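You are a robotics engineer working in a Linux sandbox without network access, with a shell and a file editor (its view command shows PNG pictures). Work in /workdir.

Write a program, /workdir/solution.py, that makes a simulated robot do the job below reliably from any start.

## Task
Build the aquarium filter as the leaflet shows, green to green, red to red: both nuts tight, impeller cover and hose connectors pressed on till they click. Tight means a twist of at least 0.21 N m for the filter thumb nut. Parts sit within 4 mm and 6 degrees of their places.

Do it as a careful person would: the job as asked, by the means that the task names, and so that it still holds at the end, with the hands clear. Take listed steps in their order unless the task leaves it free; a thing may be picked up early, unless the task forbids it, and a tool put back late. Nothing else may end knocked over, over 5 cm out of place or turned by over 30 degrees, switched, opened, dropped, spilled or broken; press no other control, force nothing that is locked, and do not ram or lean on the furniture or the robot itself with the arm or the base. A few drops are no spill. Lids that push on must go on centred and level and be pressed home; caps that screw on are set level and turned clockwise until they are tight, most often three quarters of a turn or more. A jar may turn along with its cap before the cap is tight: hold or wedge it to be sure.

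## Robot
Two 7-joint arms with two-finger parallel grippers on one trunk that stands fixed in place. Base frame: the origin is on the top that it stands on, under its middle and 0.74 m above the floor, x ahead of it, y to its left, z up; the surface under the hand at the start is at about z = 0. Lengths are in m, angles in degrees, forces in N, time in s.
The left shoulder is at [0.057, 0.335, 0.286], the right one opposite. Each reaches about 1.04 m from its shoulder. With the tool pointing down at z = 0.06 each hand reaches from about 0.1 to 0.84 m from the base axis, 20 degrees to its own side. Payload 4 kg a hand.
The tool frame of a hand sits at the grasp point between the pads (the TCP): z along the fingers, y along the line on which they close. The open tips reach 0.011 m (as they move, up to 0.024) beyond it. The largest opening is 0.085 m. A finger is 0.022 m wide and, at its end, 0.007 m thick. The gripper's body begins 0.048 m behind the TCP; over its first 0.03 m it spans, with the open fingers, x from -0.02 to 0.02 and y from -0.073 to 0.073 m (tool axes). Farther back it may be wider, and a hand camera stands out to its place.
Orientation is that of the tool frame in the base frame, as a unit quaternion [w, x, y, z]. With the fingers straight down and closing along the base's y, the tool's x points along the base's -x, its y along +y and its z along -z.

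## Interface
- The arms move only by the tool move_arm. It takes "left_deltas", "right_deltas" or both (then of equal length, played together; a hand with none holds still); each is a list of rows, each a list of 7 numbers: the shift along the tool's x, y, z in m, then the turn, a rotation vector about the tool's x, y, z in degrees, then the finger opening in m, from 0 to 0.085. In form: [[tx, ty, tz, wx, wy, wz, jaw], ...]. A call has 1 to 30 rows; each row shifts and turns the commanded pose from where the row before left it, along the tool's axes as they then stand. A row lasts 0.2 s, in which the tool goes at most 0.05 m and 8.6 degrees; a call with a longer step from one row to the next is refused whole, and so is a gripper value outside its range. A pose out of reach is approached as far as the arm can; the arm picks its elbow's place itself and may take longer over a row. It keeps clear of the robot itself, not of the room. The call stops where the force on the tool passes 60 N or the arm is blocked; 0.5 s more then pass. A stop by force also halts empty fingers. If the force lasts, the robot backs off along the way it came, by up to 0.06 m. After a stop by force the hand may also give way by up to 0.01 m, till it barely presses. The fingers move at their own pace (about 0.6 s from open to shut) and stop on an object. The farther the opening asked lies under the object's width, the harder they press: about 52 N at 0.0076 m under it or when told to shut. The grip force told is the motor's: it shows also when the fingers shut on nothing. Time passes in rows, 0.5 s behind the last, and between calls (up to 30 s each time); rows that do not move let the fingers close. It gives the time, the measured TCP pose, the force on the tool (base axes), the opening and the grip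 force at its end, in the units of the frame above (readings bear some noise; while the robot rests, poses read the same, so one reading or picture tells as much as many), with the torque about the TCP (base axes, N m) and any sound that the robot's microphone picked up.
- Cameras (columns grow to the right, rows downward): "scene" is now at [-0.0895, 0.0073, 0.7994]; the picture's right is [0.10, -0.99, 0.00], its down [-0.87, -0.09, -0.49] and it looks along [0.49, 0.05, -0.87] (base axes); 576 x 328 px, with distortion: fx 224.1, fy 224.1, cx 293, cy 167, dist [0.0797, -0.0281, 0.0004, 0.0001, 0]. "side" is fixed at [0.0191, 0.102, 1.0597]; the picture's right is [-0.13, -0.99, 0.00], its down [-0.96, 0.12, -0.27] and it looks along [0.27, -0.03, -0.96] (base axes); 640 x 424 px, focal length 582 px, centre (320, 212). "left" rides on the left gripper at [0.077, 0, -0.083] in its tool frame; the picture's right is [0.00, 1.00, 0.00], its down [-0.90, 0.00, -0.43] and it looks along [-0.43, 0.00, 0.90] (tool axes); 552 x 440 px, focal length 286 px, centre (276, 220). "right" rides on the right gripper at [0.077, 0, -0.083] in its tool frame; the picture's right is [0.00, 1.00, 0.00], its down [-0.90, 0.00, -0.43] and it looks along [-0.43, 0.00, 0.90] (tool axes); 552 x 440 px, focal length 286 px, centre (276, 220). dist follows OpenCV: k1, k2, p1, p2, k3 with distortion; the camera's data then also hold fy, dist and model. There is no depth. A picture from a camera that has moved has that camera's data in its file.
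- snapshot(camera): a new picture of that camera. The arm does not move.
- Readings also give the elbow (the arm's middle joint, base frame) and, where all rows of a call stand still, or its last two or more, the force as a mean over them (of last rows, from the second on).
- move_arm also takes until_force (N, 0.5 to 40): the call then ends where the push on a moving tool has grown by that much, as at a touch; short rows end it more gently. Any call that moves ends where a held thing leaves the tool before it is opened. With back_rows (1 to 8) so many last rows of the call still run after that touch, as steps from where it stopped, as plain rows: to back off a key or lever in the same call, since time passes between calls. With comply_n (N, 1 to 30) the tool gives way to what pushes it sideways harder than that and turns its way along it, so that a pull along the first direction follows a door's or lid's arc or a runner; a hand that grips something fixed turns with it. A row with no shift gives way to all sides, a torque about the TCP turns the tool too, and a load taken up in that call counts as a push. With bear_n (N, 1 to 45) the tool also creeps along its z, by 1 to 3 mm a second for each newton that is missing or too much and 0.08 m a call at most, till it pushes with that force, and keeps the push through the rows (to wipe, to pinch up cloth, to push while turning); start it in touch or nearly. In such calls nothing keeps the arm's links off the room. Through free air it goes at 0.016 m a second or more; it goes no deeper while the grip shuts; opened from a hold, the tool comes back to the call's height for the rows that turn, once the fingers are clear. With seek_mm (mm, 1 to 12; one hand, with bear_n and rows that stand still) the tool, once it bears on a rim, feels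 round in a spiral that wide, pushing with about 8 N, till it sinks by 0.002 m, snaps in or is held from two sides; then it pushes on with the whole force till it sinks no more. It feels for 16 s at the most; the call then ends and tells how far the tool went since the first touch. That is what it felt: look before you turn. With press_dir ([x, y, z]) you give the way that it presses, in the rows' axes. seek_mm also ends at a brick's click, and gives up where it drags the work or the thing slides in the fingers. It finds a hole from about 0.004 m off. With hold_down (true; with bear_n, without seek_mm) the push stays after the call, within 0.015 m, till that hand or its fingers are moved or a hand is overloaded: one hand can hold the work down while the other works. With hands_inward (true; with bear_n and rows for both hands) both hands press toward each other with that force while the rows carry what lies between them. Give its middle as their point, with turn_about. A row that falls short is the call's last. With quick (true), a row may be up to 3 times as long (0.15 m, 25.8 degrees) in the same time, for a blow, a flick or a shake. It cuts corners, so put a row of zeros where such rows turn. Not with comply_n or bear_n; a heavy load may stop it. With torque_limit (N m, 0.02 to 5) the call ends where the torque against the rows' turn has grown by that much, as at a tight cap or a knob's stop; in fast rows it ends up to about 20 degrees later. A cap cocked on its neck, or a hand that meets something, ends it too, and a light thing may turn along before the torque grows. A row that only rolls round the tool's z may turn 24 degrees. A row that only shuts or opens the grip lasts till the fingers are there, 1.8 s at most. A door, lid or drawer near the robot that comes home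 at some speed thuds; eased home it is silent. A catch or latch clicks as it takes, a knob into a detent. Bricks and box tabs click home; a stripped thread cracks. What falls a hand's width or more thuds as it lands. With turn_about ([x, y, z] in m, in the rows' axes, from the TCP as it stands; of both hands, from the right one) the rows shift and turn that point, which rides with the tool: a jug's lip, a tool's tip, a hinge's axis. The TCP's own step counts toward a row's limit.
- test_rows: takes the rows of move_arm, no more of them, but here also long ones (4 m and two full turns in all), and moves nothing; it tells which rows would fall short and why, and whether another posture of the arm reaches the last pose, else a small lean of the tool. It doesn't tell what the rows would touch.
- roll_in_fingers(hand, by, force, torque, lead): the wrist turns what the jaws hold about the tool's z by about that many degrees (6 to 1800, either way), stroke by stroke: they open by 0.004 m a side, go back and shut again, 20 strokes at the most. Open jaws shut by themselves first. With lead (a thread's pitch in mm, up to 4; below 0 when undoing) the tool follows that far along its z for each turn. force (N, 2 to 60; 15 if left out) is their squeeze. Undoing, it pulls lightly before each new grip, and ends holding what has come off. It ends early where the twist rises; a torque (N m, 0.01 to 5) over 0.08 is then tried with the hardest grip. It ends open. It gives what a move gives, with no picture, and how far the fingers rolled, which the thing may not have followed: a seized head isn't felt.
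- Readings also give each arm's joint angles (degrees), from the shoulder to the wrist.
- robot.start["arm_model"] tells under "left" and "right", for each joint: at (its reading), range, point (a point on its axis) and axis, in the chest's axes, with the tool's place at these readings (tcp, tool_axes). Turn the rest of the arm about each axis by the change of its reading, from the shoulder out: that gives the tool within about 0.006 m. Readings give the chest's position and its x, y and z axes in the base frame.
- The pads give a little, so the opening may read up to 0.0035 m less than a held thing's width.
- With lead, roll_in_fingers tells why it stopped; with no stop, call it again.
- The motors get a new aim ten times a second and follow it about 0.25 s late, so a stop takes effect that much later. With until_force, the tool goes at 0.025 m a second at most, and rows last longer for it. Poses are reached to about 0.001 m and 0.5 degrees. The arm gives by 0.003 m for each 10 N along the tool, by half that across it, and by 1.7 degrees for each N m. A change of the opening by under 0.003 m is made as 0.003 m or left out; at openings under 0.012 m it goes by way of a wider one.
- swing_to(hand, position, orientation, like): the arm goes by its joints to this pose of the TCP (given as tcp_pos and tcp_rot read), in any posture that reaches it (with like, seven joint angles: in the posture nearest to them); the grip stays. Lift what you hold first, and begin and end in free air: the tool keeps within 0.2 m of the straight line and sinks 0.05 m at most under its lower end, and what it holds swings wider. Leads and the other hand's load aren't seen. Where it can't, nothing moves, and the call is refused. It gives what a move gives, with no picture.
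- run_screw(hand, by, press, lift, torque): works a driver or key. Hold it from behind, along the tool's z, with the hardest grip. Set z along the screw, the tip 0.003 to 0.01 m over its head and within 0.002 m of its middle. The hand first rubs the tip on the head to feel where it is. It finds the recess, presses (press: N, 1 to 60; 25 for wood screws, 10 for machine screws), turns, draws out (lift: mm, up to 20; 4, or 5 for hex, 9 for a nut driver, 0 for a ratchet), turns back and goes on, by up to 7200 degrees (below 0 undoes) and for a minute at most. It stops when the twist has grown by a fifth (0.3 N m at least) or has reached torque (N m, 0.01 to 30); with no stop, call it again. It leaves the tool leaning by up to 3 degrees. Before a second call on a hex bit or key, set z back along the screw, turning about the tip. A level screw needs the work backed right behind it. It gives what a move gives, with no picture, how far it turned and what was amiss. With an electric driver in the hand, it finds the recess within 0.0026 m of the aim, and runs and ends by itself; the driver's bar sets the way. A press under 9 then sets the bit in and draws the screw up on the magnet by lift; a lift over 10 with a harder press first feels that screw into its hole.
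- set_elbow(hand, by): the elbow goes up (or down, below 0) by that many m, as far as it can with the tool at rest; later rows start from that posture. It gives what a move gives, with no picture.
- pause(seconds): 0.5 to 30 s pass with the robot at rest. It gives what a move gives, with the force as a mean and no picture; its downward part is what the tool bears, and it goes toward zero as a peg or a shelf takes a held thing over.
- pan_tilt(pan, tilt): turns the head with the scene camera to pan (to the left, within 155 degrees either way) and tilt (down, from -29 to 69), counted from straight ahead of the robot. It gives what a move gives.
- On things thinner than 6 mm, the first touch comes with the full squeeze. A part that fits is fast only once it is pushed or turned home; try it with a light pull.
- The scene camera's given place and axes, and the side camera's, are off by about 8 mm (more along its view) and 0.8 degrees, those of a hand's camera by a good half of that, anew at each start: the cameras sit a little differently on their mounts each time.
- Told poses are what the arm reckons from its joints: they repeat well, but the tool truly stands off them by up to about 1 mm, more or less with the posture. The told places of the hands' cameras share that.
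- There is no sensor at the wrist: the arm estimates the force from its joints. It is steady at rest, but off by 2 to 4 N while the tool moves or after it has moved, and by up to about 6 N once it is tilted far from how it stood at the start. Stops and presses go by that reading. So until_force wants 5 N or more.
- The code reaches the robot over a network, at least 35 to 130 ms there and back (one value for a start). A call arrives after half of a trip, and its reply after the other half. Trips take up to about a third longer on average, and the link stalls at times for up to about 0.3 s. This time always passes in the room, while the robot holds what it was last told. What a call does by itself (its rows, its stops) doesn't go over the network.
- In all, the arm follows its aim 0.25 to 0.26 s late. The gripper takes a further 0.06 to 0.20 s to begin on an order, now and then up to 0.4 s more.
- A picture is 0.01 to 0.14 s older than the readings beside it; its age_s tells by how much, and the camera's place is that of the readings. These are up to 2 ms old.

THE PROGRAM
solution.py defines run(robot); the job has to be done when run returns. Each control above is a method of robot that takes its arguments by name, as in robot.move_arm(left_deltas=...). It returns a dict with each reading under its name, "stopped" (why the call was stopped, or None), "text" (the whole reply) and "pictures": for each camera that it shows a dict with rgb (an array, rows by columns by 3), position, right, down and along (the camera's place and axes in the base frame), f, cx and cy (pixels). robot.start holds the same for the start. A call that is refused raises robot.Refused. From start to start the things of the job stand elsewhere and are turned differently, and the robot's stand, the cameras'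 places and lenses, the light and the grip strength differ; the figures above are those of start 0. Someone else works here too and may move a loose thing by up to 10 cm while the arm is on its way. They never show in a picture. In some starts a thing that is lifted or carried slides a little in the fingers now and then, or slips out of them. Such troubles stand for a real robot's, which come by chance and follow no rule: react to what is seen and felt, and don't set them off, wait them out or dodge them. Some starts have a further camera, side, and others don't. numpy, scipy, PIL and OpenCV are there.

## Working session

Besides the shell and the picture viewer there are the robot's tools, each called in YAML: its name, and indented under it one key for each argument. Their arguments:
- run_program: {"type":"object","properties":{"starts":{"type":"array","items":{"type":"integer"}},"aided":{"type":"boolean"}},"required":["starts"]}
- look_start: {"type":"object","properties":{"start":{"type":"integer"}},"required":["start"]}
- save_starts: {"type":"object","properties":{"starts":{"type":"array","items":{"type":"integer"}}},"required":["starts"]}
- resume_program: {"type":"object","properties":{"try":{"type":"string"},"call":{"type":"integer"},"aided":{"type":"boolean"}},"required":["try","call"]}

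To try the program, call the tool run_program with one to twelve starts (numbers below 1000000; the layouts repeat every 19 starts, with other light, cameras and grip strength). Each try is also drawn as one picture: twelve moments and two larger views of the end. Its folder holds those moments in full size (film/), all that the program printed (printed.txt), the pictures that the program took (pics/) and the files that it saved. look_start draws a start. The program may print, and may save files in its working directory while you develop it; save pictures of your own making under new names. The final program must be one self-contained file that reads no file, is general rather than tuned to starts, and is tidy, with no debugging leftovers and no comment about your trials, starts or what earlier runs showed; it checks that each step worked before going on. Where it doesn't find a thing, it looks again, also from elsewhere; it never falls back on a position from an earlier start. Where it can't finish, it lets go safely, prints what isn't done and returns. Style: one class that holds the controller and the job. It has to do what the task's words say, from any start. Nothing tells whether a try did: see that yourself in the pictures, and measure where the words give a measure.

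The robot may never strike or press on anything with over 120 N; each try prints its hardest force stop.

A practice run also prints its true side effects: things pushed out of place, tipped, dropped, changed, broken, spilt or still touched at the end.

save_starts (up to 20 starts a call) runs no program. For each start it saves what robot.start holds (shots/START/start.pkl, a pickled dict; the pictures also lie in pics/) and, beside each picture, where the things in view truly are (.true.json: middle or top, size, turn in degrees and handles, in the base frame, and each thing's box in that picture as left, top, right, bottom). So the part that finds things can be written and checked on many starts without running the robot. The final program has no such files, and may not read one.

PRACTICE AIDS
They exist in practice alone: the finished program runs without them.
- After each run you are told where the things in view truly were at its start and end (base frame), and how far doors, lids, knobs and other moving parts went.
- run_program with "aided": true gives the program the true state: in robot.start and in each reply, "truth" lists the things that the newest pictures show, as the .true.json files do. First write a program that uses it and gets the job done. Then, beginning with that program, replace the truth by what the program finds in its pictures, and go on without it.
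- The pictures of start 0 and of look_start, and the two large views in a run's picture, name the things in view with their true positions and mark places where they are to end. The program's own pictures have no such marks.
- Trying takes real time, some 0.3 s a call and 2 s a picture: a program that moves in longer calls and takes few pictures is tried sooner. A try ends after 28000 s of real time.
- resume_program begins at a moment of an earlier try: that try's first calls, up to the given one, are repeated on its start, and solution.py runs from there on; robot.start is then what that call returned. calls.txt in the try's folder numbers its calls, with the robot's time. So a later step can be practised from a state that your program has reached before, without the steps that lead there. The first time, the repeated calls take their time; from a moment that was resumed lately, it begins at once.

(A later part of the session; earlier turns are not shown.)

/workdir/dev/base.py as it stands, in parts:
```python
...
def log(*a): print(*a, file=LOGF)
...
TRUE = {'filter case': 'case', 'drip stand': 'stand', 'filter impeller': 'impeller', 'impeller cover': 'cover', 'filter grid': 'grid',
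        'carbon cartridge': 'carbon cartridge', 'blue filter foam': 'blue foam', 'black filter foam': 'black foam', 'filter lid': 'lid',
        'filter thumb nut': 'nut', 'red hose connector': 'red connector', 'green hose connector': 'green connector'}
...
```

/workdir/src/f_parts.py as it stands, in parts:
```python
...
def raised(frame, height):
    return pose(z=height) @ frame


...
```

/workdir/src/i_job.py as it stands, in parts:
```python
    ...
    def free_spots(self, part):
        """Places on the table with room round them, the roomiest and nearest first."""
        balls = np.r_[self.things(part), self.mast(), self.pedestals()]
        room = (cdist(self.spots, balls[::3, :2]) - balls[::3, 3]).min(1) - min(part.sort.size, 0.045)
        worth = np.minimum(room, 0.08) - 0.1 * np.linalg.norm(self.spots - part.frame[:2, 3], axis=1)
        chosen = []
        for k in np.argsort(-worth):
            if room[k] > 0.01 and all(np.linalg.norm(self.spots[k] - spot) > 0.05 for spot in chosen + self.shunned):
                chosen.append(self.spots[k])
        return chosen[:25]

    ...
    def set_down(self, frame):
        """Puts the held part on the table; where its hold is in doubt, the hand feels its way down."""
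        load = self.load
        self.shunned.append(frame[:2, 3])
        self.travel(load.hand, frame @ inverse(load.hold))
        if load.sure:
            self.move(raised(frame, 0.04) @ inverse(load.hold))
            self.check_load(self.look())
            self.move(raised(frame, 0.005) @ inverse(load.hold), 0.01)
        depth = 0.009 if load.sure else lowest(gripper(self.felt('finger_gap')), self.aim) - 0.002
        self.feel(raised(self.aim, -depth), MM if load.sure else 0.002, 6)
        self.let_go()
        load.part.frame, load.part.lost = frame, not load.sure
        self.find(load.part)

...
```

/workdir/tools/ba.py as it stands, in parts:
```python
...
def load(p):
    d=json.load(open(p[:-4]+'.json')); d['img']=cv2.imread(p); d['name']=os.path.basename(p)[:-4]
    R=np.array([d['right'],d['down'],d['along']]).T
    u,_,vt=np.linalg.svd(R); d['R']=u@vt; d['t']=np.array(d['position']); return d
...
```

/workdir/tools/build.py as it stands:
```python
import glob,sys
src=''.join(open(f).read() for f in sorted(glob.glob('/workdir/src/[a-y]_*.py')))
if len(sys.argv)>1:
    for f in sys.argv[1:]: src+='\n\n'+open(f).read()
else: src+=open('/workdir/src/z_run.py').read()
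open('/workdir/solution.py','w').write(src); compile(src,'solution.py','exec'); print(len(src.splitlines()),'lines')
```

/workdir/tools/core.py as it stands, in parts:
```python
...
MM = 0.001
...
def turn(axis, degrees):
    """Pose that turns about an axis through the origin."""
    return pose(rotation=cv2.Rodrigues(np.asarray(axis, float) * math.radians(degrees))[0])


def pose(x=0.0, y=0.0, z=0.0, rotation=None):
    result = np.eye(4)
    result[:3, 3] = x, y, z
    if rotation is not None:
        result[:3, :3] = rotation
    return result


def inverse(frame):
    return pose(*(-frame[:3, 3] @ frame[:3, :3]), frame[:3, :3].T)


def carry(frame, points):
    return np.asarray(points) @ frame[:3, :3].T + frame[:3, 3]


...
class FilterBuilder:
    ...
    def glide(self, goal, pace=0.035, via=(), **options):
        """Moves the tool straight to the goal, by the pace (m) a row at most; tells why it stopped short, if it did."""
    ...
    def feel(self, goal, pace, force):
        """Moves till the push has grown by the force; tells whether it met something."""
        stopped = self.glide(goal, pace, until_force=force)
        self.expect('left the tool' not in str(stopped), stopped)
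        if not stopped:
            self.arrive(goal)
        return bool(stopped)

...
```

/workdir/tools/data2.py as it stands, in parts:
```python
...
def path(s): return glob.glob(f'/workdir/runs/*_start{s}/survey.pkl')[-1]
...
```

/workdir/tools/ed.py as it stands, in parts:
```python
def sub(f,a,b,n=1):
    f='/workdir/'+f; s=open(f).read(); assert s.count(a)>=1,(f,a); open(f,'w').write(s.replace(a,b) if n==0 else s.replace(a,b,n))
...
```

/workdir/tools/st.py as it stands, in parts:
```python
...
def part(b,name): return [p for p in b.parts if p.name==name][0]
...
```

```bash
cd /workdir && cat dev/base.py dev/trace.py && cat tools/ov.sh tools/sum.sh tools/ed.py && cat src/z_run.py
```

```text
import pickle, time, traceback, os
np.set_printoptions(suppress=True, linewidth=200, precision=2)
LOGF = open('log.txt', 'w', buffering=1)
def log(*a): print(*a, file=LOGF)
def fmt(T): return '[%.1f %.1f %.1f yaw %.1f tilt %.1f]' % (*(T[:3, 3] / MM), heading(T[:3, 0]), angle(T[:3, 2], Z))
def fmtw(T):
    t = twist_of(T); return '(%.2f %.2f %.2f | %.2f %.2f %.2f)' % (*(t[:3] / MM), *np.degrees(t[3:]))
TRUE = {'filter case': 'case', 'drip stand': 'stand', 'filter impeller': 'impeller', 'impeller cover': 'cover', 'filter grid': 'grid',
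        'carbon cartridge': 'carbon cartridge', 'blue filter foam': 'blue foam', 'black filter foam': 'black foam', 'filter lid': 'lid',
        'filter thumb nut': 'nut', 'red hose connector': 'red connector', 'green hose connector': 'green connector'}
def true_frame(t):
    return pose(*t['centre']) @ turn(Z, t['yaw']) @ turn(Y, t['tilt'] if 'grid' not in t['name'] else 0) @ pose(z=-t['size'][2] / 2)
class Spy:
    def __init__(s, robot):
        s.robot, s.start, s.Refused, s.n, s.truth, s.hand = robot, robot.start, robot.Refused, 0, {}, 'right'
    def watch(s, o):
        T = o.get('truth') or []
        for t in T:
            old = s.seen.setdefault(t['name'], []); c = np.array(t['centre'])
            if any(np.linalg.norm(c - q) < 0.004 for q in old): continue
            held = s.dev and s.dev.load and TRUE.get(t['name']) == s.dev.load.part.name
            if len(old) >= (2 if t['name'] in ('filter grid', 'filter thumb nut') else 1) and not held: log('   TRUTH #%d' % s.n, t['name'], 'now', t['centre'], t['yaw'], t['tilt'], 'was', old[-1].tolist())
            if not held: old.append(c)
    dev = None; seen = {}
    def __getattr__(s, name):
        def f(**k):
            s.n += 1
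            h = s.hand = k.get('hand') or ('left' if 'left_deltas' in k else 'right' if 'right_deltas' in k else s.hand)
            a = {x: y for x, y in k.items() if 'deltas' not in x and x not in ('orientation', 'like', 'hand')}
            if 'position' in a: a['position'] = np.round(a['position'], 3).tolist()
            if name == 'move_arm':
                r = np.array(k[h + '_deltas']); a['rows'] = len(r); a['sum'] = np.round(r.sum(0)[:6] * [1e3, 1e3, 1e3, 1, 1, 1], 1).tolist(); a['jaw'] = round(float(r[-1, 6]) * 1e3, 1)
            try: o = getattr(s.robot, name)(**k)
            except s.robot.Refused as e:
                log('   #%d' % s.n, name, h, a, 'REFUSED', e); raise
            if name == 'test_rows':
                log('   #%d test' % s.n, h[0], len(k[h + '_deltas']), o['text'][:160].replace('\n', ' ')); return o
            s.watch(o)
            if name == 'snapshot': s.truth = o.get('truth'); log('   #%d snap' % s.n, k['camera'])
            elif h + '_tcp_pos' in o:
                extra = [l for l in o['text'].split('\n') if l.strip() and not l.startswith(('left_', 'right_', 'time', 'chest', 'head pan')) and 'joints allow' not in l and not l.startswith('truth')]
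                log('   #%d t%.0f' % (s.n, o['time']), name, h[0], a, '->', (np.array(o[h + '_tcp_pos']) * 1e3).round(1).tolist(), 'F', o[h + '_wrist_force'], 'M', o[h + '_torque'],
                    'gap %.1f %.0fN' % (o[h + '_finger_gap'] * 1e3, o[h + '_finger_force']), 'STOP' if o['stopped'] else '', ' | '.join(extra).replace('; the commanded pose now lies on the row\'s line, as far along as the tool got', '')[:500],
                    {x: y for x, y in o.items() if not x.startswith(('left', 'right', 'time', 'chest', 'head', 'text', 'stopped', 'pictures', 'truth'))} or '')
            return o
        return f
_match = match
def match(sort, frame, views, freedom, reach=12):
    f = _match(sort, frame, views, freedom, reach); f.start = frame; MATCHES.append(f); del MATCHES[:-40]; return f
MATCHES = []
_in_fingers = in_fingers
def in_fingers(*a):
    f = _in_fingers(*a); MATCHES.append(f); return f
_near_by = near_by
def near_by(sort, frame, *a):
    f = _near_by(sort, frame, *a); f.start = frame; NEAR.append(f); return f
NEAR = []
def tell(f): return 'score %.2f fill %.2f n %d %s' % (f.score, f.fill, f.count, fmtw(inverse(f.start) @ f.frame))
class Dev(FilterBuilder):
    views = []; setbacks = []
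    def snap(self):
        v = super().snap(); v.n = self.robot.n; v.truth = self.robot.truth; v.notes = []; self.views.append(v)
        if len(self.views) > 30: self.flush(10)
        return v
    def flush(self, count):
        out = []
        for v in self.views[:count]:
            d = {k: x for k, x in vars(v).items() if k not in ('hiders', 'colours')}; d['image'] = cv2.imencode('.png', v.image.astype(np.uint8))[1]; out.append(d)
        del self.views[:count]
        if out: pickle.dump(out, open('views%04d.pkl' % out[0]['n'], 'wb'))
    def calibrate(self, views):
        c = super().calibrate(views); log('calib %.2f' % c.score, fmtw(inverse(MOUNT) @ c.true), c.balance); return c
    def take_stock(self, views, *a):
        t = time.process_time(); before = {id(p): p.lost for p in self.parts}; super().take_stock(views, *a)
        log('stock %.0fs' % (time.process_time() - t), *['%s %s;' % (p.name, 'LOST' if p.lost else fmt(p.frame)) for p in self.parts if p.lost or before[id(p)]])
        for v in views: v.notes += [(p.sort.form, p.frame) for p in self.standing()]
    def err(self, name, sort, frame, view):
        c = carry(frame, sort.middle); T = [t for t in view.truth or [] if TRUE.get(t['name']) == name]
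        if not T: return 'ERR ?'
        t = min(T, key=lambda t: np.linalg.norm(c - t['centre'])); e = (c - t['centre']) / MM
        if name == 'case': e = (carry(frame, [0, 0, 0.06]) - t['centre']) / MM
        return 'ERR %.1f %.1f %.1f tilt %.0f/%.0f%s' % (*e, angle(frame[:3, 2], Z), t['tilt'], ' BAD' if np.abs(e).max() > 3 else '')
    def track(self, part, view, *a):
        NEAR.clear()
        try: super().track(part, view, *a)
        finally:
            f = NEAR[0]
            log('track', part.name, tell(f), fmt(f.frame), self.err(part.name, part.sort, f.frame, view), 'flip %.2f' % (NEAR[1].worth - f.worth) if len(NEAR) > 1 else ''); view.notes.append((part.sort.form, f.frame))
    def convey(self, goal):
        t = time.process_time(); ok = super().convey(goal); log('convey', ok, 'cpu %.1f' % (time.process_time() - t)); return ok
    def vault(self, goal, *a):
        ok = super().vault(goal, *a)
        if self.held or not ok: log('vault', ok, 'LOADED' if self.held else '')
        return ok
    def check_load(self, view):
        L = self.load; hold = L.hold; MATCHES.clear(); view.load = (L.part.name, L.hold, L.grip, L.score); view.others = [(p.name, p.frame) for p in self.parts if not p.lost and p is not L.part]
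        try: super().check_load(view)
        finally:
            if MATCHES:
                f = MATCHES[-1]; view.notes.append((L.part.sort.form, f.frame)); view.held = f.frame
                log('load', L.part.name, 'score %.2f fill %.2f n %d tries %d' % (f.score, f.fill, f.count, len(MATCHES)), 'change', fmtw(inverse(view.tool) @ f.frame @ inverse(hold)), self.err(L.part.name, L.part.sort, f.frame, view))
    def confirm(self, part, seat, leeway):
        try: super().confirm(part, seat, leeway)
        finally:
            v = self.views[-1]; off = self.standing_in(part, seat)[0]
            log('confirm', part.name, 'lost' if part.lost else '', 'off', (off / MM).round(1), 'leeway', leeway, 'tilt %.1f' % angle(part.frame[:3, 2], Z), self.err(part.name, part.sort, part.frame, v)); v.notes.append((part.sort.form, part.frame))
    def stopover(self, ways, seat):
        t = time.process_time()
        try: return super().stopover(ways, seat)
        finally:
            if time.process_time() - t > 15 and not os.path.exists('plan.pkl'):
                pickle.dump(({k: v for k, v in self.robot.start.items() if k != 'pictures'}, [(p.name, p.sort, p.frame, p.lost) for p in self.parts], self.clutter, self.spots, seat, ways[0].part.name), open('plan.pkl', 'wb'))
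    def height_over(self, seat):
        if getattr(self, 'hn', 0) != self.robot.n: log('   at', fmtw(inverse(self.filter.frame @ seat) @ self.tool() @ self.load.hold))
        self.hn = self.robot.n; return super().height_over(seat)
    def grasp(self, way):
        log('pick', way.part.name, way.hand, 'lean', way.grip.lean, 'rough' if way.grip.rough else 'fits' if way.grip.fits else 'w%.0f' % (way.grip.width / MM), 'cost %.1f' % way.cost, 'cpu %.0f' % time.process_time()); super().grasp(way)
    def set_down(self, frame): log('set down', fmt(frame)); super().set_down(frame)
    def persist(self, step, *a, **k): self.step = a[0].name if a else step.__name__; log('=====', self.step, '#%d' % self.robot.n); return super().persist(step, *a, **k)
    def __setattr__(self, k, v):
        if k == 'setback' and v: self.note(v)
        super().__setattr__(k, v)
    def note(self, trouble): log('SETBACK #%d' % self.robot.n, trouble); self.setbacks.append('%s #%d: %s' % (self.step, self.robot.n, str(trouble)[:50]))
    def dump(self):
        self.flush(99)
        pickle.dump(dict(start={k: v for k, v in self.robot.start.items() if k != 'pictures'}, parts=[(p.name, p.frame, p.lost) for p in self.parts], clutter=self.clutter, spots=self.spots, cameras=self.cameras), open('state.pkl', 'wb'))
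def run(robot):
    d = Dev(Spy(robot)); d.robot.dev = d
    try: d.build()
    except Exception: log(traceback.format_exc()); print(traceback.format_exc()[-500:])
    log('END', d.setbacks); print(len(d.setbacks), 'setbacks'); d.dump()
#!/bin/bash
# overview of runs: ov.sh 021
for d in /workdir/runs/$1*; do echo "## $(basename $d) $(tail -1 $d/log.txt | cut -c1-4) $(grep -oE '#[0-9]+ t[0-9]+' $d/log.txt | tail -1)"; grep -E "^(SETBACK|Traceback)" $d/log.txt | cut -c1-130; done
#!/bin/bash
# sum.sh RUN from to : main events
/workdir/tools/lg.sh $1 $2 $3 ${4:-150} | grep -E "^(=====|SETBACK|pick|set down|stock|confirm|   TRUTH${5})|pan_tilt"
def sub(f,a,b,n=1):
    f='/workdir/'+f; s=open(f).read(); assert s.count(a)>=1,(f,a); open(f,'w').write(s.replace(a,b) if n==0 else s.replace(a,b,n))
def between(f,a,b,new):
    f='/workdir/'+f; s=open(f).read(); i=s.index(a); j=s.index(b,i+1) if b else len(s); open(f,'w').write(s[:i]+new+s[j:])


def run(robot):
    FilterBuilder(robot).build()
```

```bash
cd /workdir && ls runs | tail -22 && ls runs/022_start101 && tail -25 runs/022_start101/printed.txt | cut -c1-220
```

```text
018_start87
018_start89
018_start98
019_start98
020_start89
021_start103
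021_start106
021_start108
021_start95
021_start97
021_start99
022_start100
022_start101
022_start102
022_start104
022_start118
022_start125
022_start127
022_start96
023_start101
024_start103
025_start103
calls.txt
film
film.png
log.txt
pics
printed.txt
solution.py
state.pkl
views0006.pkl
views0037.pkl
views0072.pkl
views0136.pkl
views0184.pkl
views0249.pkl
views0301.pkl
views0353.pkl
views0412.pkl
views0482.pkl
2 setbacks
```

```bash
cd /workdir && cat > /tmp/e1.py <<'EOF'
import sys; sys.path.insert(0,'/workdir/tools')
from ed import *
sub('src/i_job.py',"        self.feel(raised(self.aim, -depth), MM if load.sure else 0.002, 6)\n","        self.glide(raised(self.aim, -depth), MM if load.sure else 0.003, until_force=6)\n")
sub('src/i_job.py','''        """Places on the table with room round them, the roomiest and nearest first."""''','''        """Places on the table with room round them: the roomiest and nearest first, those close to the robot last."""''')
sub('src/i_job.py',"""        worth = np.minimum(room, 0.08) - 0.1 * np.linalg.norm(self.spots - part.frame[:2, 3], axis=1)
""","""        worth = (np.minimum(room, 0.08) - 0.1 * np.linalg.norm(self.spots - part.frame[:2, 3], axis=1)
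                 + 0.4 * np.minimum(self.spots[:, 0], 0.24))
""")
sub('dev/trace.py',"""        T = o.get('truth') or []
""","""        T = o.get('truth') or []
        for t in T:
            if t['name'] == 'filter case': s.case = t
        for t in T:
            if s.case and t['name'] in TRUE and t['name'] != 'filter case':
                p = carry(inverse(pose(*s.case['centre'][:2]) @ turn(Z, s.case['yaw'])), t['centre']) / MM
                if abs(p[0]) < 125 and abs(p[1]) < 50:
                    key = (TRUE[t['name']], (abs(p[0]) > 25) if 'grid' in t['name'] else p[0] > 0 if 'nut' in t['name'] else 0)
                    s.inside[key] = (*p, t['tilt'], (t['yaw'] - s.case['yaw'] + 90) % 180 - 90, s.n)
""")
sub('dev/trace.py',"dev = None; seen = {}","dev = None; seen = {}; case = None; inside = {}")
sub('dev/trace.py',"""    log('END', d.setbacks)""","""    try:
        d.robot.snapshot(camera=d.hand); d.robot.snapshot(camera='scene')
        log('FINAL', ' '.join('%s(%.1f %.1f %.1f t%.0f)' % (k[0][:5], *v[:4]) for k, v in d.robot.inside.items()))
    except Exception: log(traceback.format_exc())
    log('END', d.setbacks)""")
EOF
python3 /tmp/e1.py && sed -i 's/\^(SETBACK|Traceback)" $d\/log.txt | cut -c1-130/^(SETBACK|Traceback)" $d\/log.txt | cut -c1-130; grep ^FINAL $d\/log.txt/' tools/ov.sh && python3 tools/build.py dev/base.py dev/trace.py && cd tools && time OMP_NUM_THREADS=1 timeout 550 python3 plan1.py 19 20 21 22 23 24 25 26 27 28 2>&1 | tail -20 | cut -c1-250
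```

```text
Traceback (most recent call last):
  File "/tmp/e1.py", line 9, in <module>
    sub('dev/trace.py',"""        T = o.get('truth') or []
    ~~~^^^^^^^^^^^^^^^^^^^^^^^^^^^^^^^^^^^^^^^^^^^^^^^^^^^
  File "/workdir/tools/ed.py", line 2, in sub
    f='/workdir/'+f; s=open(f).read(); assert s.count(a)>=1,(f,a); open(f,'w').write(s.replace(a,b) if n==0 else s.replace(a,b,n))
                                              ^^^^^^^^^^^^^
AssertionError: ('/workdir/dev/trace.py', "        T = o.get('truth') or []\n")
```

```bash
cd /workdir && grep -n "class Spy\|class Dev\|def run" dev/base.py dev/trace.py && python3 - <<'EOF'
s=open('/tmp/e1.py').read()
i=s.index("sub('src/i_job.py'"); j=s.index("sub('dev/trace.py'")
s=s[:i]+s[j:].replace("dev/trace.py","dev/base.py",2)
exec(s)
EOF
sed -i 's/\^(SETBACK|Traceback)" $d\/log.txt | cut -c1-130/^(SETBACK|Traceback)" $d\/log.txt | cut -c1-130; grep ^FINAL $d\/log.txt/' tools/ov.sh && python3 tools/build.py dev/base.py dev/trace.py && cd tools && (OMP_NUM_THREADS=1 timeout 550 python3 plan1.py 19 20 21 22 23 24 25 26 27 28 > /tmp/p1.txt 2>&1 & OMP_NUM_THREADS=1 timeout 550 python3 plan1.py 29 30 31 32 33 34 35 36 37 > /tmp/p2.txt 2>&1; wait; cat /tmp/p1.txt /tmp/p2.txt | cut -c1-250)
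```

```text
dev/base.py:13:class Spy:
dev/trace.py:13:class Dev(FilterBuilder):
dev/trace.py:81:def run(robot):
2009 lines
19 cramp 1.2 1.2 1s|impel r0 1.3+6.8|cover l0 1.7+2.4|grid l0 3.9+2.3|grid r15 2.7+2.3|carbo l0 1.6+2.2|blue  l0 2.2+2.5|black l0 1.2+3.1|lid l0 1.4+1.4|nut l0 1.2+2.2|nut l0 1.2+3.1|red c r60 2.1>t0 l0 1.7+1.5|green l0 1.2>t101 l60 2.1>t0 l0 1.2+1.8
20 cramp 1.2 1.2 1s|impel r0 2.3+6.8|cover l0 1.7+2.4|grid r15 2.8+2.3|grid r30 3.3+2.5|carbo r0 1.3+2.2|blue  r0 1.7+2.1|black l15 2.6+2.3|lid l0 1.2+1.4|nut l0 1.3+2.2|nut l0 2.2+3.3|red c l100 1.4>t101 l60 3.3>t0 l0 1.2+1.5|green l15 1.3>t101 r60 
21 cramp 2.8 2.8 1s|impel r0 2.5+8.0|cover r45 1.1>t0 r0 3.5+3.5|grid r15 3.8+2.3|grid r15 4.5+2.3|carbo r0 2.1+2.7|blue  r0 1.7+2.2|black r0 1.2+2.2|lid r0 1.6+1.6|nut r0 1.3+3.9|nut r0 1.2+2.3|red c r120 1.3>t101 r60 1.3>t0 r0 1.2+2.0|green r120 3.
22 cramp 1.2 1.2 1s|impel l0 1.6+6.7|cover l0 1.2+2.4|grid r15 2.8+2.4|grid r15 2.6+2.4|carbo l0 1.9+2.7|blue  r0 1.7+2.3|black r15 2.6+2.4|lid l0 1.9+2.0|nut l0 3.0+2.2|nut r0 3.0+2.2|red c r0 1.1>t101 r60 2.1>t0 l0 2.4+1.5|green r60 2.2>t0 l0 1.7+2
23 cramp 1.2 1.2 1s|impel r90 7.1>t76 l55 2.0>t0 l0 1.1+6.8|cover l45 2.8>t0 r0 1.6+4.1|grid r0 1.3+3.1|grid r0 1.3+2.4|carbo l0 1.8+2.2|blue  l0 1.7+2.1|black l0 1.2+2.1|lid l0 2.1+1.6|nut r0 3.2+3.9|nut l0 4.1+2.2|red c r60 1.6>t0 r0 2.6+2.6|green 
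24 cramp 1.2 1.2 1s|impel r0 1.6+8.4|cover l0 1.7+2.5|grid r0 1.7+2.8|grid r0 1.2+2.3|carbo l0 1.7+2.2|blue  l15 3.5+2.1|black r0 2.1+2.2|lid r0 1.5+1.8|nut l0 3.2+2.3|nut l0 2.9+3.5|red c l0 1.6>t101 r60 1.6>t0 l0 3.7+1.6|green l15 2.3>t101 r60 1.7>
25 cramp 1.2 1.2 1s|impel r0 1.3+7.2|cover l0 3.6+2.5|grid r15 2.7+2.8|grid r0 1.8+2.2|carbo l0 2.7+2.3|blue  l0 1.1+2.2|black l0 1.2+2.2|lid l0 1.5+1.5|nut l0 1.3+2.2|nut l45 1.1>t0 l0 1.7+2.1|red c l60 1.7>t0 r0 2.1+1.5|green r120 1.0>t101 l40 3.1>
26 cramp 1.2 1.2 1s|impel r0 1.3+7.6|cover l0 1.8+2.5|grid r0 2.1+2.2|grid r15 2.5+2.2|carbo r0 2.9+2.5|blue  r0 1.2+2.1|black l0 1.8+2.1|lid l0 1.2+1.6|nut l0 1.5+2.3|nut r0 2.0+2.2|red c r15 1.8>t101 r60 1.8>t0 r0 3.4+1.7|green r60 1.7>t0 l0 2.2+1.
27 cramp inf case:r20 1.5 1.2 16s|impel l0 1.7+6.8|cover r55 3.5>t0 l0 2.6+2.5|grid l15 3.0+2.4|grid r0 1.7+3.4|carbo l0 1.7+2.3|blue  l0 1.3+2.2|black l15 3.9+2.2|lid l15 3.5+1.6|nut l20 1.5>t0 l0 1.6+2.3|nut l0 4.7+2.2|red c r60 1.6>t0 r0 2.6+3.6|g
28 cramp 1.9 1.9 1s|impel r0 1.2+8.1|cover r35 1.2>t0 r0 1.2+3.7|grid r0 1.3+3.0|grid r0 1.8+2.5|carbo l0 1.6+2.2|blue  l0 1.6+2.1|black l0 1.2+2.1|lid l0 1.4+1.6|nut r0 3.6+3.3|nut l0 1.7+2.2|red c l60 1.4>t101 l40 1.5>t0 r0 3.3+2.2|green r40 2.2>t0
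29 cramp 1.2 1.2 1s|impel l0 3.6+6.8|cover l0 1.1+2.5|grid r15 2.8+2.2|grid r0 1.2+2.6|carbo l0 3.5+2.2|blue  r0 1.7+2.9|black l0 1.7+2.1|lid l0 1.2+1.5|nut l0 3.8+2.3|nut r55 5.0>t0 l0 1.7+2.2|red c r60 1.9>t0 l0 1.8+1.6|green l15 1.3>t101 l60 1.4>t
30 cramp 1.2 1.2 1s|impel pan70 l0 7.1>t0 l0 1.2+6.8 12s|cover l20 1.2>t0 r0 3.9+4.0|grid r0 1.3+2.8|grid r15 2.7+3.1|carbo l0 3.0+2.2|blue  r0 1.7+2.3|black l0 1.7+2.5|lid l0 1.4+1.5|nut l0 3.0+2.3|nut l0 1.9+2.7|red c l15 2.2>t101 r60 1.6>t0 l0 2.2
31 cramp 1.5 1.5 1s|impel l0 2.2+6.9|cover l0 1.2+2.5|grid r15 3.1+2.6|grid r15 2.2+2.5|carbo r0 1.2+2.3|blue  r0 1.5+2.2|black l0 1.7+2.6|lid r0 1.6+1.5|nut r0 2.9+2.2|nut l0 1.7+3.1|red c l40 3.1>t0 l0 1.2+1.6|green l60 1.3>t0 l0 3.3+1.6 total 6s
32 cramp 3.4 case:r20 1.7 green:l15 5.9>t101 green:r45 4.2>t101 2.9 49s|impel r0 1.4+8.7|cover r45 1.8>t0 r0 1.1+4.3|grid l0 1.7+2.6|grid l0 1.2+2.2|carbo l0 1.3+3.7|blue  l0 3.0+2.1|black l0 1.3+2.1|lid r0 2.3+2.9|nut r0 1.2+3.5|nut r0 3.2+3.2|red c
33 cramp 1.2 1.2 1s|impel l0 1.7+6.8|cover l35 1.7>t0 r0 3.4+3.1|grid r0 1.7+2.2|grid r15 2.5+2.2|carbo r0 1.3+2.4|blue  r0 1.4+2.1|black r45 1.4>t0 r0 1.2+2.1|lid r0 1.1+1.5|nut r0 1.2+3.2|nut l0 1.7+2.4|red c r0 2.5>t101 l60 1.7>t0 l0 1.1+1.5 6s|gr
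34 cramp 1.2 1.2 1s|impel r0 2.4+7.8|cover r0 1.2+3.4|grid r0 1.3+2.2|grid r15 2.2+2.8|carbo l0 2.3+2.3|blue  r0 1.9+2.1|black l0 1.6+2.5|lid l0 1.2+1.5|nut r0 2.5+3.6|nut l0 1.7+2.6|red c l15 1.2>t101 l60 1.4>t0 r0 1.5+1.9|green l0 3.9>t101 r60 1.7>
35 cramp 1.2 1.2 1s|impel l0 1.7+6.7|cover l0 2.8+2.5|grid r15 2.7+2.6|grid r0 1.2+2.5|carbo l0 1.8+2.2|blue  r0 1.9+2.7|black l0 1.6+2.3|lid l30 3.8+1.6|nut l0 2.7+2.3|nut r0 2.0+2.2|red c r60 2.8>t0 r0 1.1+2.5|green r0 1.3>t101 r60 1.3>t0 r0 1.1+1.
36 cramp 1.2 1.2 1s|impel r0 1.2+6.8|cover l0 4.7+2.4|grid r15 3.2+2.4|grid r0 1.2+2.4|carbo l0 1.8+2.5|blue  l0 1.2+2.9|black l0 1.2+3.4|lid l15 2.4+1.4|nut l20 1.2>t0 r0 3.7+2.1|nut l0 1.7+3.2|red c l40 2.7>t0 l0 1.2+1.5|green l60 3.0>t0 l0 1.2+2.2
37 cramp 1.2 1.2 1s|impel l0 1.6+6.7|cover l0 2.4+2.5|grid r0 2.1+2.3|grid r15 2.5+2.2|carbo l0 2.3+2.2|blue  l0 1.2+2.1|black l0 1.1+2.3|lid r0 1.6+1.7|nut l0 2.5+2.3|nut l0 1.3+2.5|red c r40 2.7>t0 r0 3.3+1.5|green r15 2.3>t101 r40 3.4>t0 l0 1.7+1.
```

```bash
cat /tmp/p1.txt /tmp/p2.txt | grep -ciE "fail|error|no place|cannot"; cat /tmp/p1.txt /tmp/p2.txt | grep -oE "total [0-9]+s" | tr '\n' ' '; cd /workdir
```

```text
0
total 6s total 7s total 8s total 6s total 9s total 7s total 11s total 6s total 24s total 7s total 10s total 18s total 6s total 56s total 14s total 8s total 6s total 8s total 7s 
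```

run_program:
  starts: [105,107,109,110,111,112,113,117]
  aided: true

```text
start 105: the program ran to its end; ended at 1385 s after 566 calls; force stops 0; side effects: none; picture: runs/026_start105/film.png
truly, at the start (base frame, m): filter case middle [0.229, -0.088, 0.06], turned -92.0 degrees; filter impeller middle [0.454, 0.067, 0.022], turned 98.0 degrees; filter grid middle [0.179, 0.181, 0.05], turned -109.0 degrees; filter grid middle [0.165, 0.139, 0.05], turned -109.0 degrees; black filter foam middle [0.408, 0.207, 0.045], turned -96.0 degrees; blue filter foam middle [0.304, 0.166, 0.045], turned -98.0 degrees; carbon cartridge middle [0.331, 0.314, 0.045], turned 95.0 degrees; filter lid middle [0.391, -0.147, 0.028], turned -101.0 degrees; impeller cover middle [0.369, 0.045, 0.017], turned 28.0 degrees; filter thumb nut middle [0.153, -0.251, 0.009], turned -132.0 degrees; filter thumb nut middle [0.076, -0.194, 0.009], turned 113.0 degrees; green hose connector middle [0.313, -0.35, 0.011], turned 148.0 degrees; red hose connector middle [0.264, -0.294, 0.011], turned -2.0 degrees; aquarium filter leaflet middle [0.587, -0.072, 0.133], turned -91.0 degrees
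truly, at the end (base frame, m): filter case middle [0.229, -0.087, 0.06], turned -92.0 degrees; filter impeller middle [0.227, -0.158, 0.054], turned -152.0 degrees; filter grid middle [0.23, -0.035, 0.051], turned -92.0 degrees; filter grid middle [0.229, -0.089, 0.051], turned -92.0 degrees; black filter foam middle [0.233, -0.01, 0.051], turned -92.0 degrees; blue filter foam middle [0.23, -0.063, 0.051], turned -92.0 degrees; carbon cartridge middle [0.228, -0.112, 0.051], turned 88.0 degrees; filter lid middle [0.229, -0.087, 0.098], turned -92.0 degrees; impeller cover middle [0.227, -0.158, 0.077], turned -2.0 degrees; filter thumb nut middle [0.232, 0.022, 0.114], turned -128.0 degrees; filter thumb nut middle [0.226, -0.197, 0.115], turned 40.0 degrees; green hose connector middle [0.231, -0.029, 0.13], turned -21.0 degrees; red hose connector middle [0.227, -0.145, 0.131], turned -1.0 degrees; drip stand middle [0.163, 0.134, 0.013], turned -109.0 degrees; fountain motor base middle [0.27, 0.72, 0.051], turned -90.0 degrees; aquarium filter leaflet middle [0.587, -0.072, 0.133], turned -91.0 degrees
0 setbacks

start 107: the program ran to its end; ended at 1436 s after 614 calls; force stops 0; side effects: none; picture: runs/026_start107/film.png
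truly, at the start (base frame, m): filter case middle [0.209, 0.022, 0.06], turned 22.0 degrees; filter impeller middle [0.497, 0.188, 0.022], turned 75.0 degrees; filter grid middle [0.298, 0.338, 0.05], turned -115.0 degrees; filter grid middle [0.279, 0.298, 0.05], turned -115.0 degrees; black filter foam middle [0.473, 0.322, 0.045], turned 118.0 degrees; blue filter foam middle [0.444, 0.012, 0.045], turned 1.0 degrees; carbon cartridge middle [0.377, 0.155, 0.045], turned 94.0 degrees; filter lid middle [0.453, -0.236, 0.028], turned -97.0 degrees; impeller cover middle [0.245, -0.169, 0.017], turned 76.0 degrees; filter thumb nut middle [0.324, -0.258, 0.009], turned -107.0 degrees; filter thumb nut middle [0.332, -0.367, 0.009], turned 17.0 degrees; green hose connector middle [0.244, -0.3, 0.011], turned 51.0 degrees; red hose connector middle [0.147, -0.127, 0.011], turned -153.0 degrees; aquarium filter leaflet middle [0.635, 0.043, 0.133], turned -92.0 degrees; drip stand middle [0.277, 0.294, 0.013], turned -115.0 degrees; fountain crown middle [0.385, 0.468, 0.01], turned -90.0 degrees
truly, at the end (base frame, m): filter case middle [0.208, 0.037, 0.06], turned 13.0 degrees; filter impeller middle [0.277, 0.054, 0.054], turned -108.0 degrees; filter grid middle [0.209, 0.037, 0.051], turned 13.0 degrees; filter grid middle [0.157, 0.025, 0.051], turned 13.0 degrees; black filter foam middle [0.131, 0.02, 0.051], turned 15.0 degrees; blue filter foam middle [0.184, 0.032, 0.051], turned -167.0 degrees; carbon cartridge middle [0.231, 0.043, 0.051], turned 13.0 degrees; filter lid middle [0.207, 0.037, 0.098], turned 13.0 degrees; impeller cover middle [0.276, 0.053, 0.077], turned 59.0 degrees; filter thumb nut middle [0.101, 0.012, 0.115], turned -102.0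 degrees; filter thumb nut middle [0.315, 0.062, 0.115], turned 112.0 degrees; green hose connector middle [0.15, 0.026, 0.131], turned 15.0 degrees; red hose connector middle [0.263, 0.051, 0.131], turned 143.0 degrees; drip stand middle [0.277, 0.293, 0.013], turned -115.0 degrees
3 setbacks

start 109: the program ran to its end; ended at 3361 s after 1305 calls; force stops 0; side effects: none; picture: runs/026_start109/film.png
truly, at the start (base frame, m): filter case middle [0.277, -0.032, 0.06], turned -90.0 degrees; filter impeller middle [0.143, -0.049, 0.022], turned 108.0 degrees; filter grid middle [0.342, 0.255, 0.05], turned -67.0 degrees; filter grid middle [0.36, 0.214, 0.05], turned -67.0 degrees; black filter foam middle [0.483, 0.093, 0.045], turned 89.0 degrees; blue filter foam middle [0.147, 0.155, 0.045], turned 8.0 degrees; carbon cartridge middle [0.397, 0.019, 0.045], turned -15.0 degrees; filter lid middle [0.407, -0.185, 0.028], turned -97.0 degrees; impeller cover middle [0.16, -0.277, 0.017], turned 173.0 degrees; filter thumb nut middle [0.29, -0.244, 0.009], turned -95.0 degrees; filter thumb nut middle [0.423, -0.351, 0.009], turned 76.0 degrees; green hose connector middle [0.263, -0.315, 0.011], turned -7.0 degrees; red hose connector middle [0.193, 0.027, 0.011], turned 76.0 degrees; drip stand middle [0.362, 0.21, 0.013], turned -67.0 degrees; aquarium filter leaflet middle [0.631, -0.04, 0.133], turned -90.0 degrees; fountain crown middle [0.385, 0.368, 0.01], turned -90.0 degrees
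truly, at the end (base frame, m): filter case middle [0.275, -0.033, 0.06], turned -90.0 degrees; filter impeller middle [0.276, -0.104, 0.054], turned 90.0 degrees; filter grid middle [0.275, 0.019, 0.051], turned 90.0 degrees; filter grid middle [0.276, -0.035, 0.051], turned -90.0 degrees; black filter foam middle [0.274, 0.045, 0.051], turned -90.0 degrees; blue filter foam middle [0.274, -0.006, 0.051], turned 91.0 degrees; carbon cartridge middle [0.274, -0.057, 0.051], turned 91.0 degrees; filter lid middle [0.275, -0.033, 0.098], turned -90.0 degrees; impeller cover middle [0.275, -0.104, 0.077], turned -97.0 degrees; filter thumb nut middle [0.274, 0.077, 0.114], turned -53.0 degrees; filter thumb nut middle [0.276, -0.143, 0.114], turned 50.0 degrees; green hose connector middle [0.263, -0.315, 0.011], turned -7.0 degrees; red hose connector middle [0.27, -0.1, 0.138], turned -10.0 degrees; fountain crown middle [0.385, 0.368, 0.01], turned -90.0 degrees; small fountain tier middle [0.405, 0.46, 0.017], turned -90.0 degrees; fountain tower middle [0.42, 0.57, 0.077], turned -90.0 degrees
Stopped: the red connector is not to be found. Not fitted: red connector, green connector.
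9 setbacks

start 110: the program ran to its end; ended at 1425 s after 570 calls; force stops 0; side effects: none; picture: runs/026_start110/film.png
truly, at the start (base frame, m): filter case middle [0.249, -0.022, 0.06], turned -96.0 degrees; filter impeller middle [0.192, 0.27, 0.022], turned -84.0 degrees; filter grid middle [0.308, 0.29, 0.05], turned -109.0 degrees; filter grid middle [0.294, 0.247, 0.05], turned -109.0 degrees; black filter foam middle [0.415, 0.231, 0.045], turned -35.0 degrees; blue filter foam middle [0.423, 0.123, 0.045], turned 146.0 degrees; carbon cartridge middle [0.132, -0.089, 0.045], turned -116.0 degrees; filter lid middle [0.398, -0.064, 0.028], turned -103.0 degrees; impeller cover middle [0.118, 0.133, 0.017], turned 0.0 degrees; filter thumb nut middle [0.382, -0.351, 0.009], turned 123.0 degrees; filter thumb nut middle [0.273, -0.251, 0.009], turned 164.0 degrees; green hose connector middle [0.104, -0.228, 0.011], turned 36.0 degrees; red hose connector middle [0.444, -0.236, 0.011], turned 54.0 degrees; aquarium filter leaflet middle [0.585, 0.057, 0.133], turned -89.0 degrees; mailer leaflet middle [0.811, -0.02, 0.133], turned 90.0 degrees; drip stand middle [0.292, 0.243, 0.013], turned -109.0 degrees
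truly, at the end (base frame, m): filter case middle [0.249, -0.022, 0.06], turned -97.0 degrees; filter impeller middle [0.24, -0.091, 0.054], turned 23.0 degrees; filter grid middle [0.248, -0.023, 0.051], turned 83.0 degrees; filter grid middle [0.254, 0.031, 0.051], turned -97.0 degrees; black filter foam middle [0.256, 0.055, 0.051], turned -97.0 degrees; blue filter foam middle [0.25, 0.003, 0.051], turned 83.0 degrees; carbon cartridge middle [0.246, -0.046, 0.051], turned -96.0 degrees; filter lid middle [0.248, -0.02, 0.098], turned -97.0 degrees; impeller cover middle [0.24, -0.092, 0.077], turned -36.0 degrees; filter thumb nut middle [0.236, -0.131, 0.115], turned 104.0 degrees; filter thumb nut middle [0.261, 0.088, 0.114], turned -159.0 degrees; green hose connector middle [0.255, 0.037, 0.13], turned -34.0 degrees; red hose connector middle [0.241, -0.078, 0.13], turned 165.0 degrees; drip stand middle [0.292, 0.243, 0.013], turned -109.0 degrees; aquarium filter leaflet middle [0.585, 0.057, 0.133], turned -89.0 degrees
0 setbacks

start 111: the program ran to its end; ended at 1368 s after 599 calls; force stops 0; side effects: none; picture: runs/026_start111/film.png
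truly, at the start (base frame, m): filter case middle [0.226, -0.065, 0.06], turned -73.0 degrees; filter impeller middle [0.373, -0.012, 0.022], turned 45.0 degrees; filter grid middle [0.283, 0.254, 0.05], turned -89.0 degrees; filter grid middle [0.283, 0.209, 0.05], turned -89.0 degrees; black filter foam middle [0.431, 0.21, 0.045], turned -169.0 degrees; blue filter foam middle [0.086, 0.156, 0.045], turned 28.0 degrees; carbon cartridge middle [0.449, 0.067, 0.045], turned -112.0 degrees; filter lid middle [0.252, -0.41, 0.028], turned -180.0 degrees; impeller cover middle [0.27, -0.306, 0.017], turned -119.0 degrees; filter thumb nut middle [0.397, -0.232, 0.009], turned -128.0 degrees; filter thumb nut middle [0.205, -0.272, 0.009], turned 145.0 degrees; green hose connector middle [0.466, -0.064, 0.011], turned -31.0 degrees; red hose connector middle [0.463, -0.267, 0.011], turned -131.0 degrees; aquarium filter leaflet middle [0.635, -0.096, 0.133], turned -89.0 degrees; drip stand middle [0.283, 0.204, 0.013], turned -89.0 degrees
truly, at the end (base frame, m): filter case middle [0.226, -0.064, 0.06], turned -73.0 degrees; filter impeller middle [0.247, -0.132, 0.054], turned 47.0 degrees; filter grid middle [0.21, -0.014, 0.051], turned -73.0 degrees; filter grid middle [0.226, -0.065, 0.051], turned -73.0 degrees; black filter foam middle [0.202, 0.01, 0.051], turned 106.0 degrees; blue filter foam middle [0.218, -0.04, 0.051], turned 107.0 degrees; carbon cartridge middle [0.234, -0.087, 0.051], turned -72.0 degrees; filter lid middle [0.226, -0.063, 0.098], turned -72.0 degrees; impeller cover middle [0.247, -0.132, 0.077], turned -136.0 degrees; filter thumb nut middle [0.194, 0.041, 0.114], turned -168.0 degrees; filter thumb nut middle [0.259,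 -0.169, 0.114], turned 114.0 degrees; green hose connector middle [0.208, -0.01, 0.131], turned 89.0 degrees; red hose connector middle [0.243, -0.119, 0.131], turned -15.0 degrees; drip stand middle [0.283, 0.204, 0.013], turned -89.0 degrees; fountain motor base middle [0.32, 0.72, 0.051], turned -90.0 degrees
0 setbacks

start 112: the program ran to its end; ended at 1348 s after 539 calls; force stops 0; side effects: none; picture: runs/026_start112/film.png
truly, at the start (base frame, m): filter case middle [0.242, 0.049, 0.06], turned -4.0 degrees; filter impeller middle [0.361, 0.139, 0.022], turned -48.0 degrees; filter grid middle [0.202, 0.272, 0.05], turned -91.0 degrees; filter grid middle [0.202, 0.227, 0.05], turned -91.0 degrees; black filter foam middle [0.442, 0.214, 0.045], turned 115.0 degrees; blue filter foam middle [0.271, -0.098, 0.045], turned -90.0 degrees; carbon cartridge middle [0.19, -0.183, 0.045], turned -103.0 degrees; filter lid middle [0.46, -0.192, 0.028], turned -89.0 degrees; impeller cover middle [0.167, -0.251, 0.017], turned -15.0 degrees; filter thumb nut middle [0.27, -0.275, 0.009], turned 14.0 degrees; filter thumb nut middle [0.266, -0.353, 0.009], turned -159.0 degrees; green hose connector middle [0.177, -0.043, 0.011], turned -41.0 degrees; red hose connector middle [0.304, -0.198, 0.011], turned 175.0 degrees; aquarium filter leaflet middle [0.629, 0.008, 0.133], turned -92.0 degrees; drip stand middle [0.202, 0.223, 0.013], turned -91.0 degrees; fountain crown middle [0.385, 0.368, 0.01], turned -90.0 degrees
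truly, at the end (base frame, m): filter case middle [0.241, 0.051, 0.06], turned -4.0 degrees; filter impeller middle [0.311, 0.046, 0.054], turned -124.0 degrees; filter grid middle [0.243, 0.05, 0.051], turned 176.0 degrees; filter grid middle [0.189, 0.054, 0.051], turned 176.0 degrees; black filter foam middle [0.163, 0.057, 0.051], turned -4.0 degrees; blue filter foam middle [0.216, 0.052, 0.051], turned -4.0 degrees; carbon cartridge middle [0.265, 0.049, 0.051], turned -4.0 degrees; filter lid middle [0.242, 0.051, 0.098], turned -4.0 degrees; impeller cover middle [0.311, 0.046, 0.077], turned -107.0 degrees; filter thumb nut middle [0.131, 0.059, 0.114], turned -38.0 degrees; filter thumb nut middle [0.351, 0.043, 0.115], turned -53.0 degrees; green hose connector middle [0.183, 0.056, 0.131], turned -35.0 degrees; red hose connector middle [0.299, 0.047, 0.131], turned 76.0 degrees; drip stand middle [0.202, 0.223, 0.013], turned -91.0 degrees
0 setbacks

start 113: the program ran to its end; ended at 1412 s after 577 calls; force stops 0; side effects: none; picture: runs/026_start113/film.png
truly, at the start (base frame, m): filter case middle [0.28, -0.03, 0.06], turned -82.0 degrees; filter impeller middle [0.39, 0.129, 0.022], turned 165.0 degrees; filter grid middle [0.152, 0.242, 0.05], turned -64.0 degrees; filter grid middle [0.171, 0.201, 0.05], turned -64.0 degrees; black filter foam middle [0.473, 0.241, 0.045], turned -34.0 degrees; blue filter foam middle [0.401, -0.037, 0.045], turned 108.0 degrees; carbon cartridge middle [0.139, -0.019, 0.045], turned -48.0 degrees; filter lid middle [0.445, -0.226, 0.028], turned 90.0 degrees; impeller cover middle [0.256, -0.304, 0.017], turned -62.0 degrees; filter thumb nut middle [0.321, -0.279, 0.009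], turned -3.0 degrees; filter thumb nut middle [0.181, -0.205, 0.009], turned -133.0 degrees; green hose connector middle [0.273, -0.209, 0.011], turned -97.0 degrees; red hose connector middle [0.232, -0.417, 0.011], turned -99.0 degrees; aquarium filter leaflet middle [0.636, -0.027, 0.133], turned -89.0 degrees
truly, at the end (base frame, m): filter case middle [0.282, -0.03, 0.06], turned -83.0 degrees; filter impeller middle [0.29, -0.1, 0.054], turned 96.0 degrees; filter grid middle [0.282, -0.032, 0.051], turned 97.0 degrees; filter grid middle [0.275, 0.022, 0.051], turned 97.0 degrees; black filter foam middle [0.271, 0.046, 0.051], turned -84.0 degrees; blue filter foam middle [0.279, -0.005, 0.051], turned 97.0 degrees; carbon cartridge middle [0.285, -0.055, 0.051], turned -83.0 degrees; filter lid middle [0.281, -0.031, 0.098], turned -83.0 degrees; impeller cover middle [0.29, -0.1, 0.077], turned -55.0 degrees; filter thumb nut middle [0.269, 0.079, 0.114], turned 51.0 degrees; filter thumb nut middle [0.294, -0.139, 0.115], turned -82.0 degrees; green hose connector middle [0.273, 0.028, 0.131], turned 10.0 degrees; red hose connector middle [0.287, -0.089, 0.131], turned 36.0 degrees; drip stand middle [0.173, 0.197, 0.013], turned -64.0 degrees; aquarium filter leaflet middle [0.636, -0.027, 0.133], turned -89.0 degrees
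1 setbacks

start 117: the program ran to its end; ended at 1324 s after 514 calls; force stops 0; side effects: none; picture: runs/026_start117/film.png
truly, at the start (base frame, m): filter case middle [0.221, 0.061, 0.06], turned -26.0 degrees; filter impeller middle [0.485, 0.313, 0.022], turned 89.0 degrees; filter grid middle [0.221, 0.334, 0.05], turned -84.0 degrees; filter grid middle [0.226, 0.289, 0.05], turned -84.0 degrees; black filter foam middle [0.38, 0.303, 0.045], turned -95.0 degrees; blue filter foam middle [0.358, 0.196, 0.045], turned -100.0 degrees; carbon cartridge middle [0.477, 0.144, 0.045], turned 28.0 degrees; filter lid middle [0.453, -0.074, 0.028], turned -84.0 degrees; impeller cover middle [0.19, -0.099, 0.017], turned 43.0 degrees; filter thumb nut middle [0.267, -0.111, 0.009], turned 93.0 degrees; filter thumb nut middle [0.318, -0.092, 0.009], turned -2.0 degrees; green hose connector middle [0.157, -0.223, 0.011], turned 59.0 degrees; red hose connector middle [0.355, -0.318, 0.011], turned -43.0 degrees; aquarium filter leaflet middle [0.641, 0.057, 0.133], turned -91.0 degrees; fountain crown middle [0.385, 0.468, 0.01], turned -90.0 degrees; drip stand middle [0.227, 0.285, 0.013], turned -84.0 degrees
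truly, at the end (base frame, m): filter case middle [0.22, 0.061, 0.06], turned -26.0 degrees; filter impeller middle [0.284, 0.03, 0.054], turned 33.0 degrees; filter grid middle [0.221, 0.06, 0.051], turned -26.0 degrees; filter grid middle [0.174, 0.084, 0.051], turned -26.0 degrees; black filter foam middle [0.15, 0.096, 0.051], turned -26.0 degrees; blue filter foam middle [0.198, 0.07, 0.051], turned -27.0 degrees; carbon cartridge middle [0.242, 0.051, 0.051], turned 154.0 degrees; filter lid middle [0.221, 0.06, 0.098], turned -26.0 degrees; impeller cover middle [0.283, 0.03, 0.077], turned 48.0 degrees; filter thumb nut middle [0.122, 0.11, 0.115], turned 118.0 degrees; filter thumb nut middle [0.319, 0.012, 0.115], turned -39.0 degrees; green hose connector middle [0.168, 0.088, 0.131], turned -57.0 degrees; red hose connector middle [0.272, 0.033, 0.131], turned 4.0 degrees; drip stand middle [0.227, 0.285, 0.013], turned -84.0 degrees
2 setbacks
```

```bash
cd /workdir && tools/ov.sh 026 | sed -E 's/(impel|grid|carbo|blue |black|lid|nut)\([^)]*t[0-2]\) ?//g'
```

```text
## 026_start105 END  #564 t1385
FINAL cover(71.0 0.5 77.0 t0) red c(58.0 0.0 131.0 t1) green(-58.0 -0.0 130.0 t0)
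## 026_start107 END  #612 t1436
SETBACK #454 the red connector does not click
SETBACK #479 the red connector does not click
SETBACK #503 the red connector does not click
FINAL cover(69.9 0.3 77.0 t0) red c(56.7 1.3 131.0 t3) green(-59.0 2.3 131.0 t6)
## 026_start109 END  #1303 t3361
SETBACK #522 the red connector does not click
SETBACK #624 the red connector is not to be found
SETBACK #766 the red connector is not to be found
SETBACK #905 the red connector is not where it was
SETBACK #936 the red connector is not where it was
SETBACK #1078 the red connector is not to be found
SETBACK #1133 the red connector is not where it was
SETBACK #1165 the red connector is not where it was
SETBACK #1302 the red connector is not to be found
FINAL cover(71.0 0.0 77.0 t0) red c(67.0 -5.0 138.0 t26)
## 026_start110 END  #568 t1425
FINAL cover(70.6 -0.4 77.0 t0) red c(56.6 -1.1 130.0 t1) green(-59.3 -1.2 130.0 t1)
## 026_start111 END  #597 t1368
FINAL cover(71.2 0.2 77.0 t0) red c(57.6 0.2 131.0 t2) green(-56.9 -1.4 131.0 t5)
## 026_start112 END  #537 t1348
FINAL cover(70.2 -0.1 77.0 t0) red c(58.1 0.1 131.0 t2) green(-58.2 0.9 131.0 t3)
## 026_start113 END  #575 t1412
SETBACK #442 the red connector does not click
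FINAL cover(70.5 -0.6 77.0 t0) red c(59.2 -2.2 131.0 t1) green(-58.7 -1.9 131.0 t6)
## 026_start117 END  #512 t1324
SETBACK #240 the hand fell short
SETBACK #270 the hand fell short
FINAL cover(70.2 -0.2 77.0 t0) red c(59.0 -2.4 131.0 t4) green(-58.6 1.5 131.0 t5)
```

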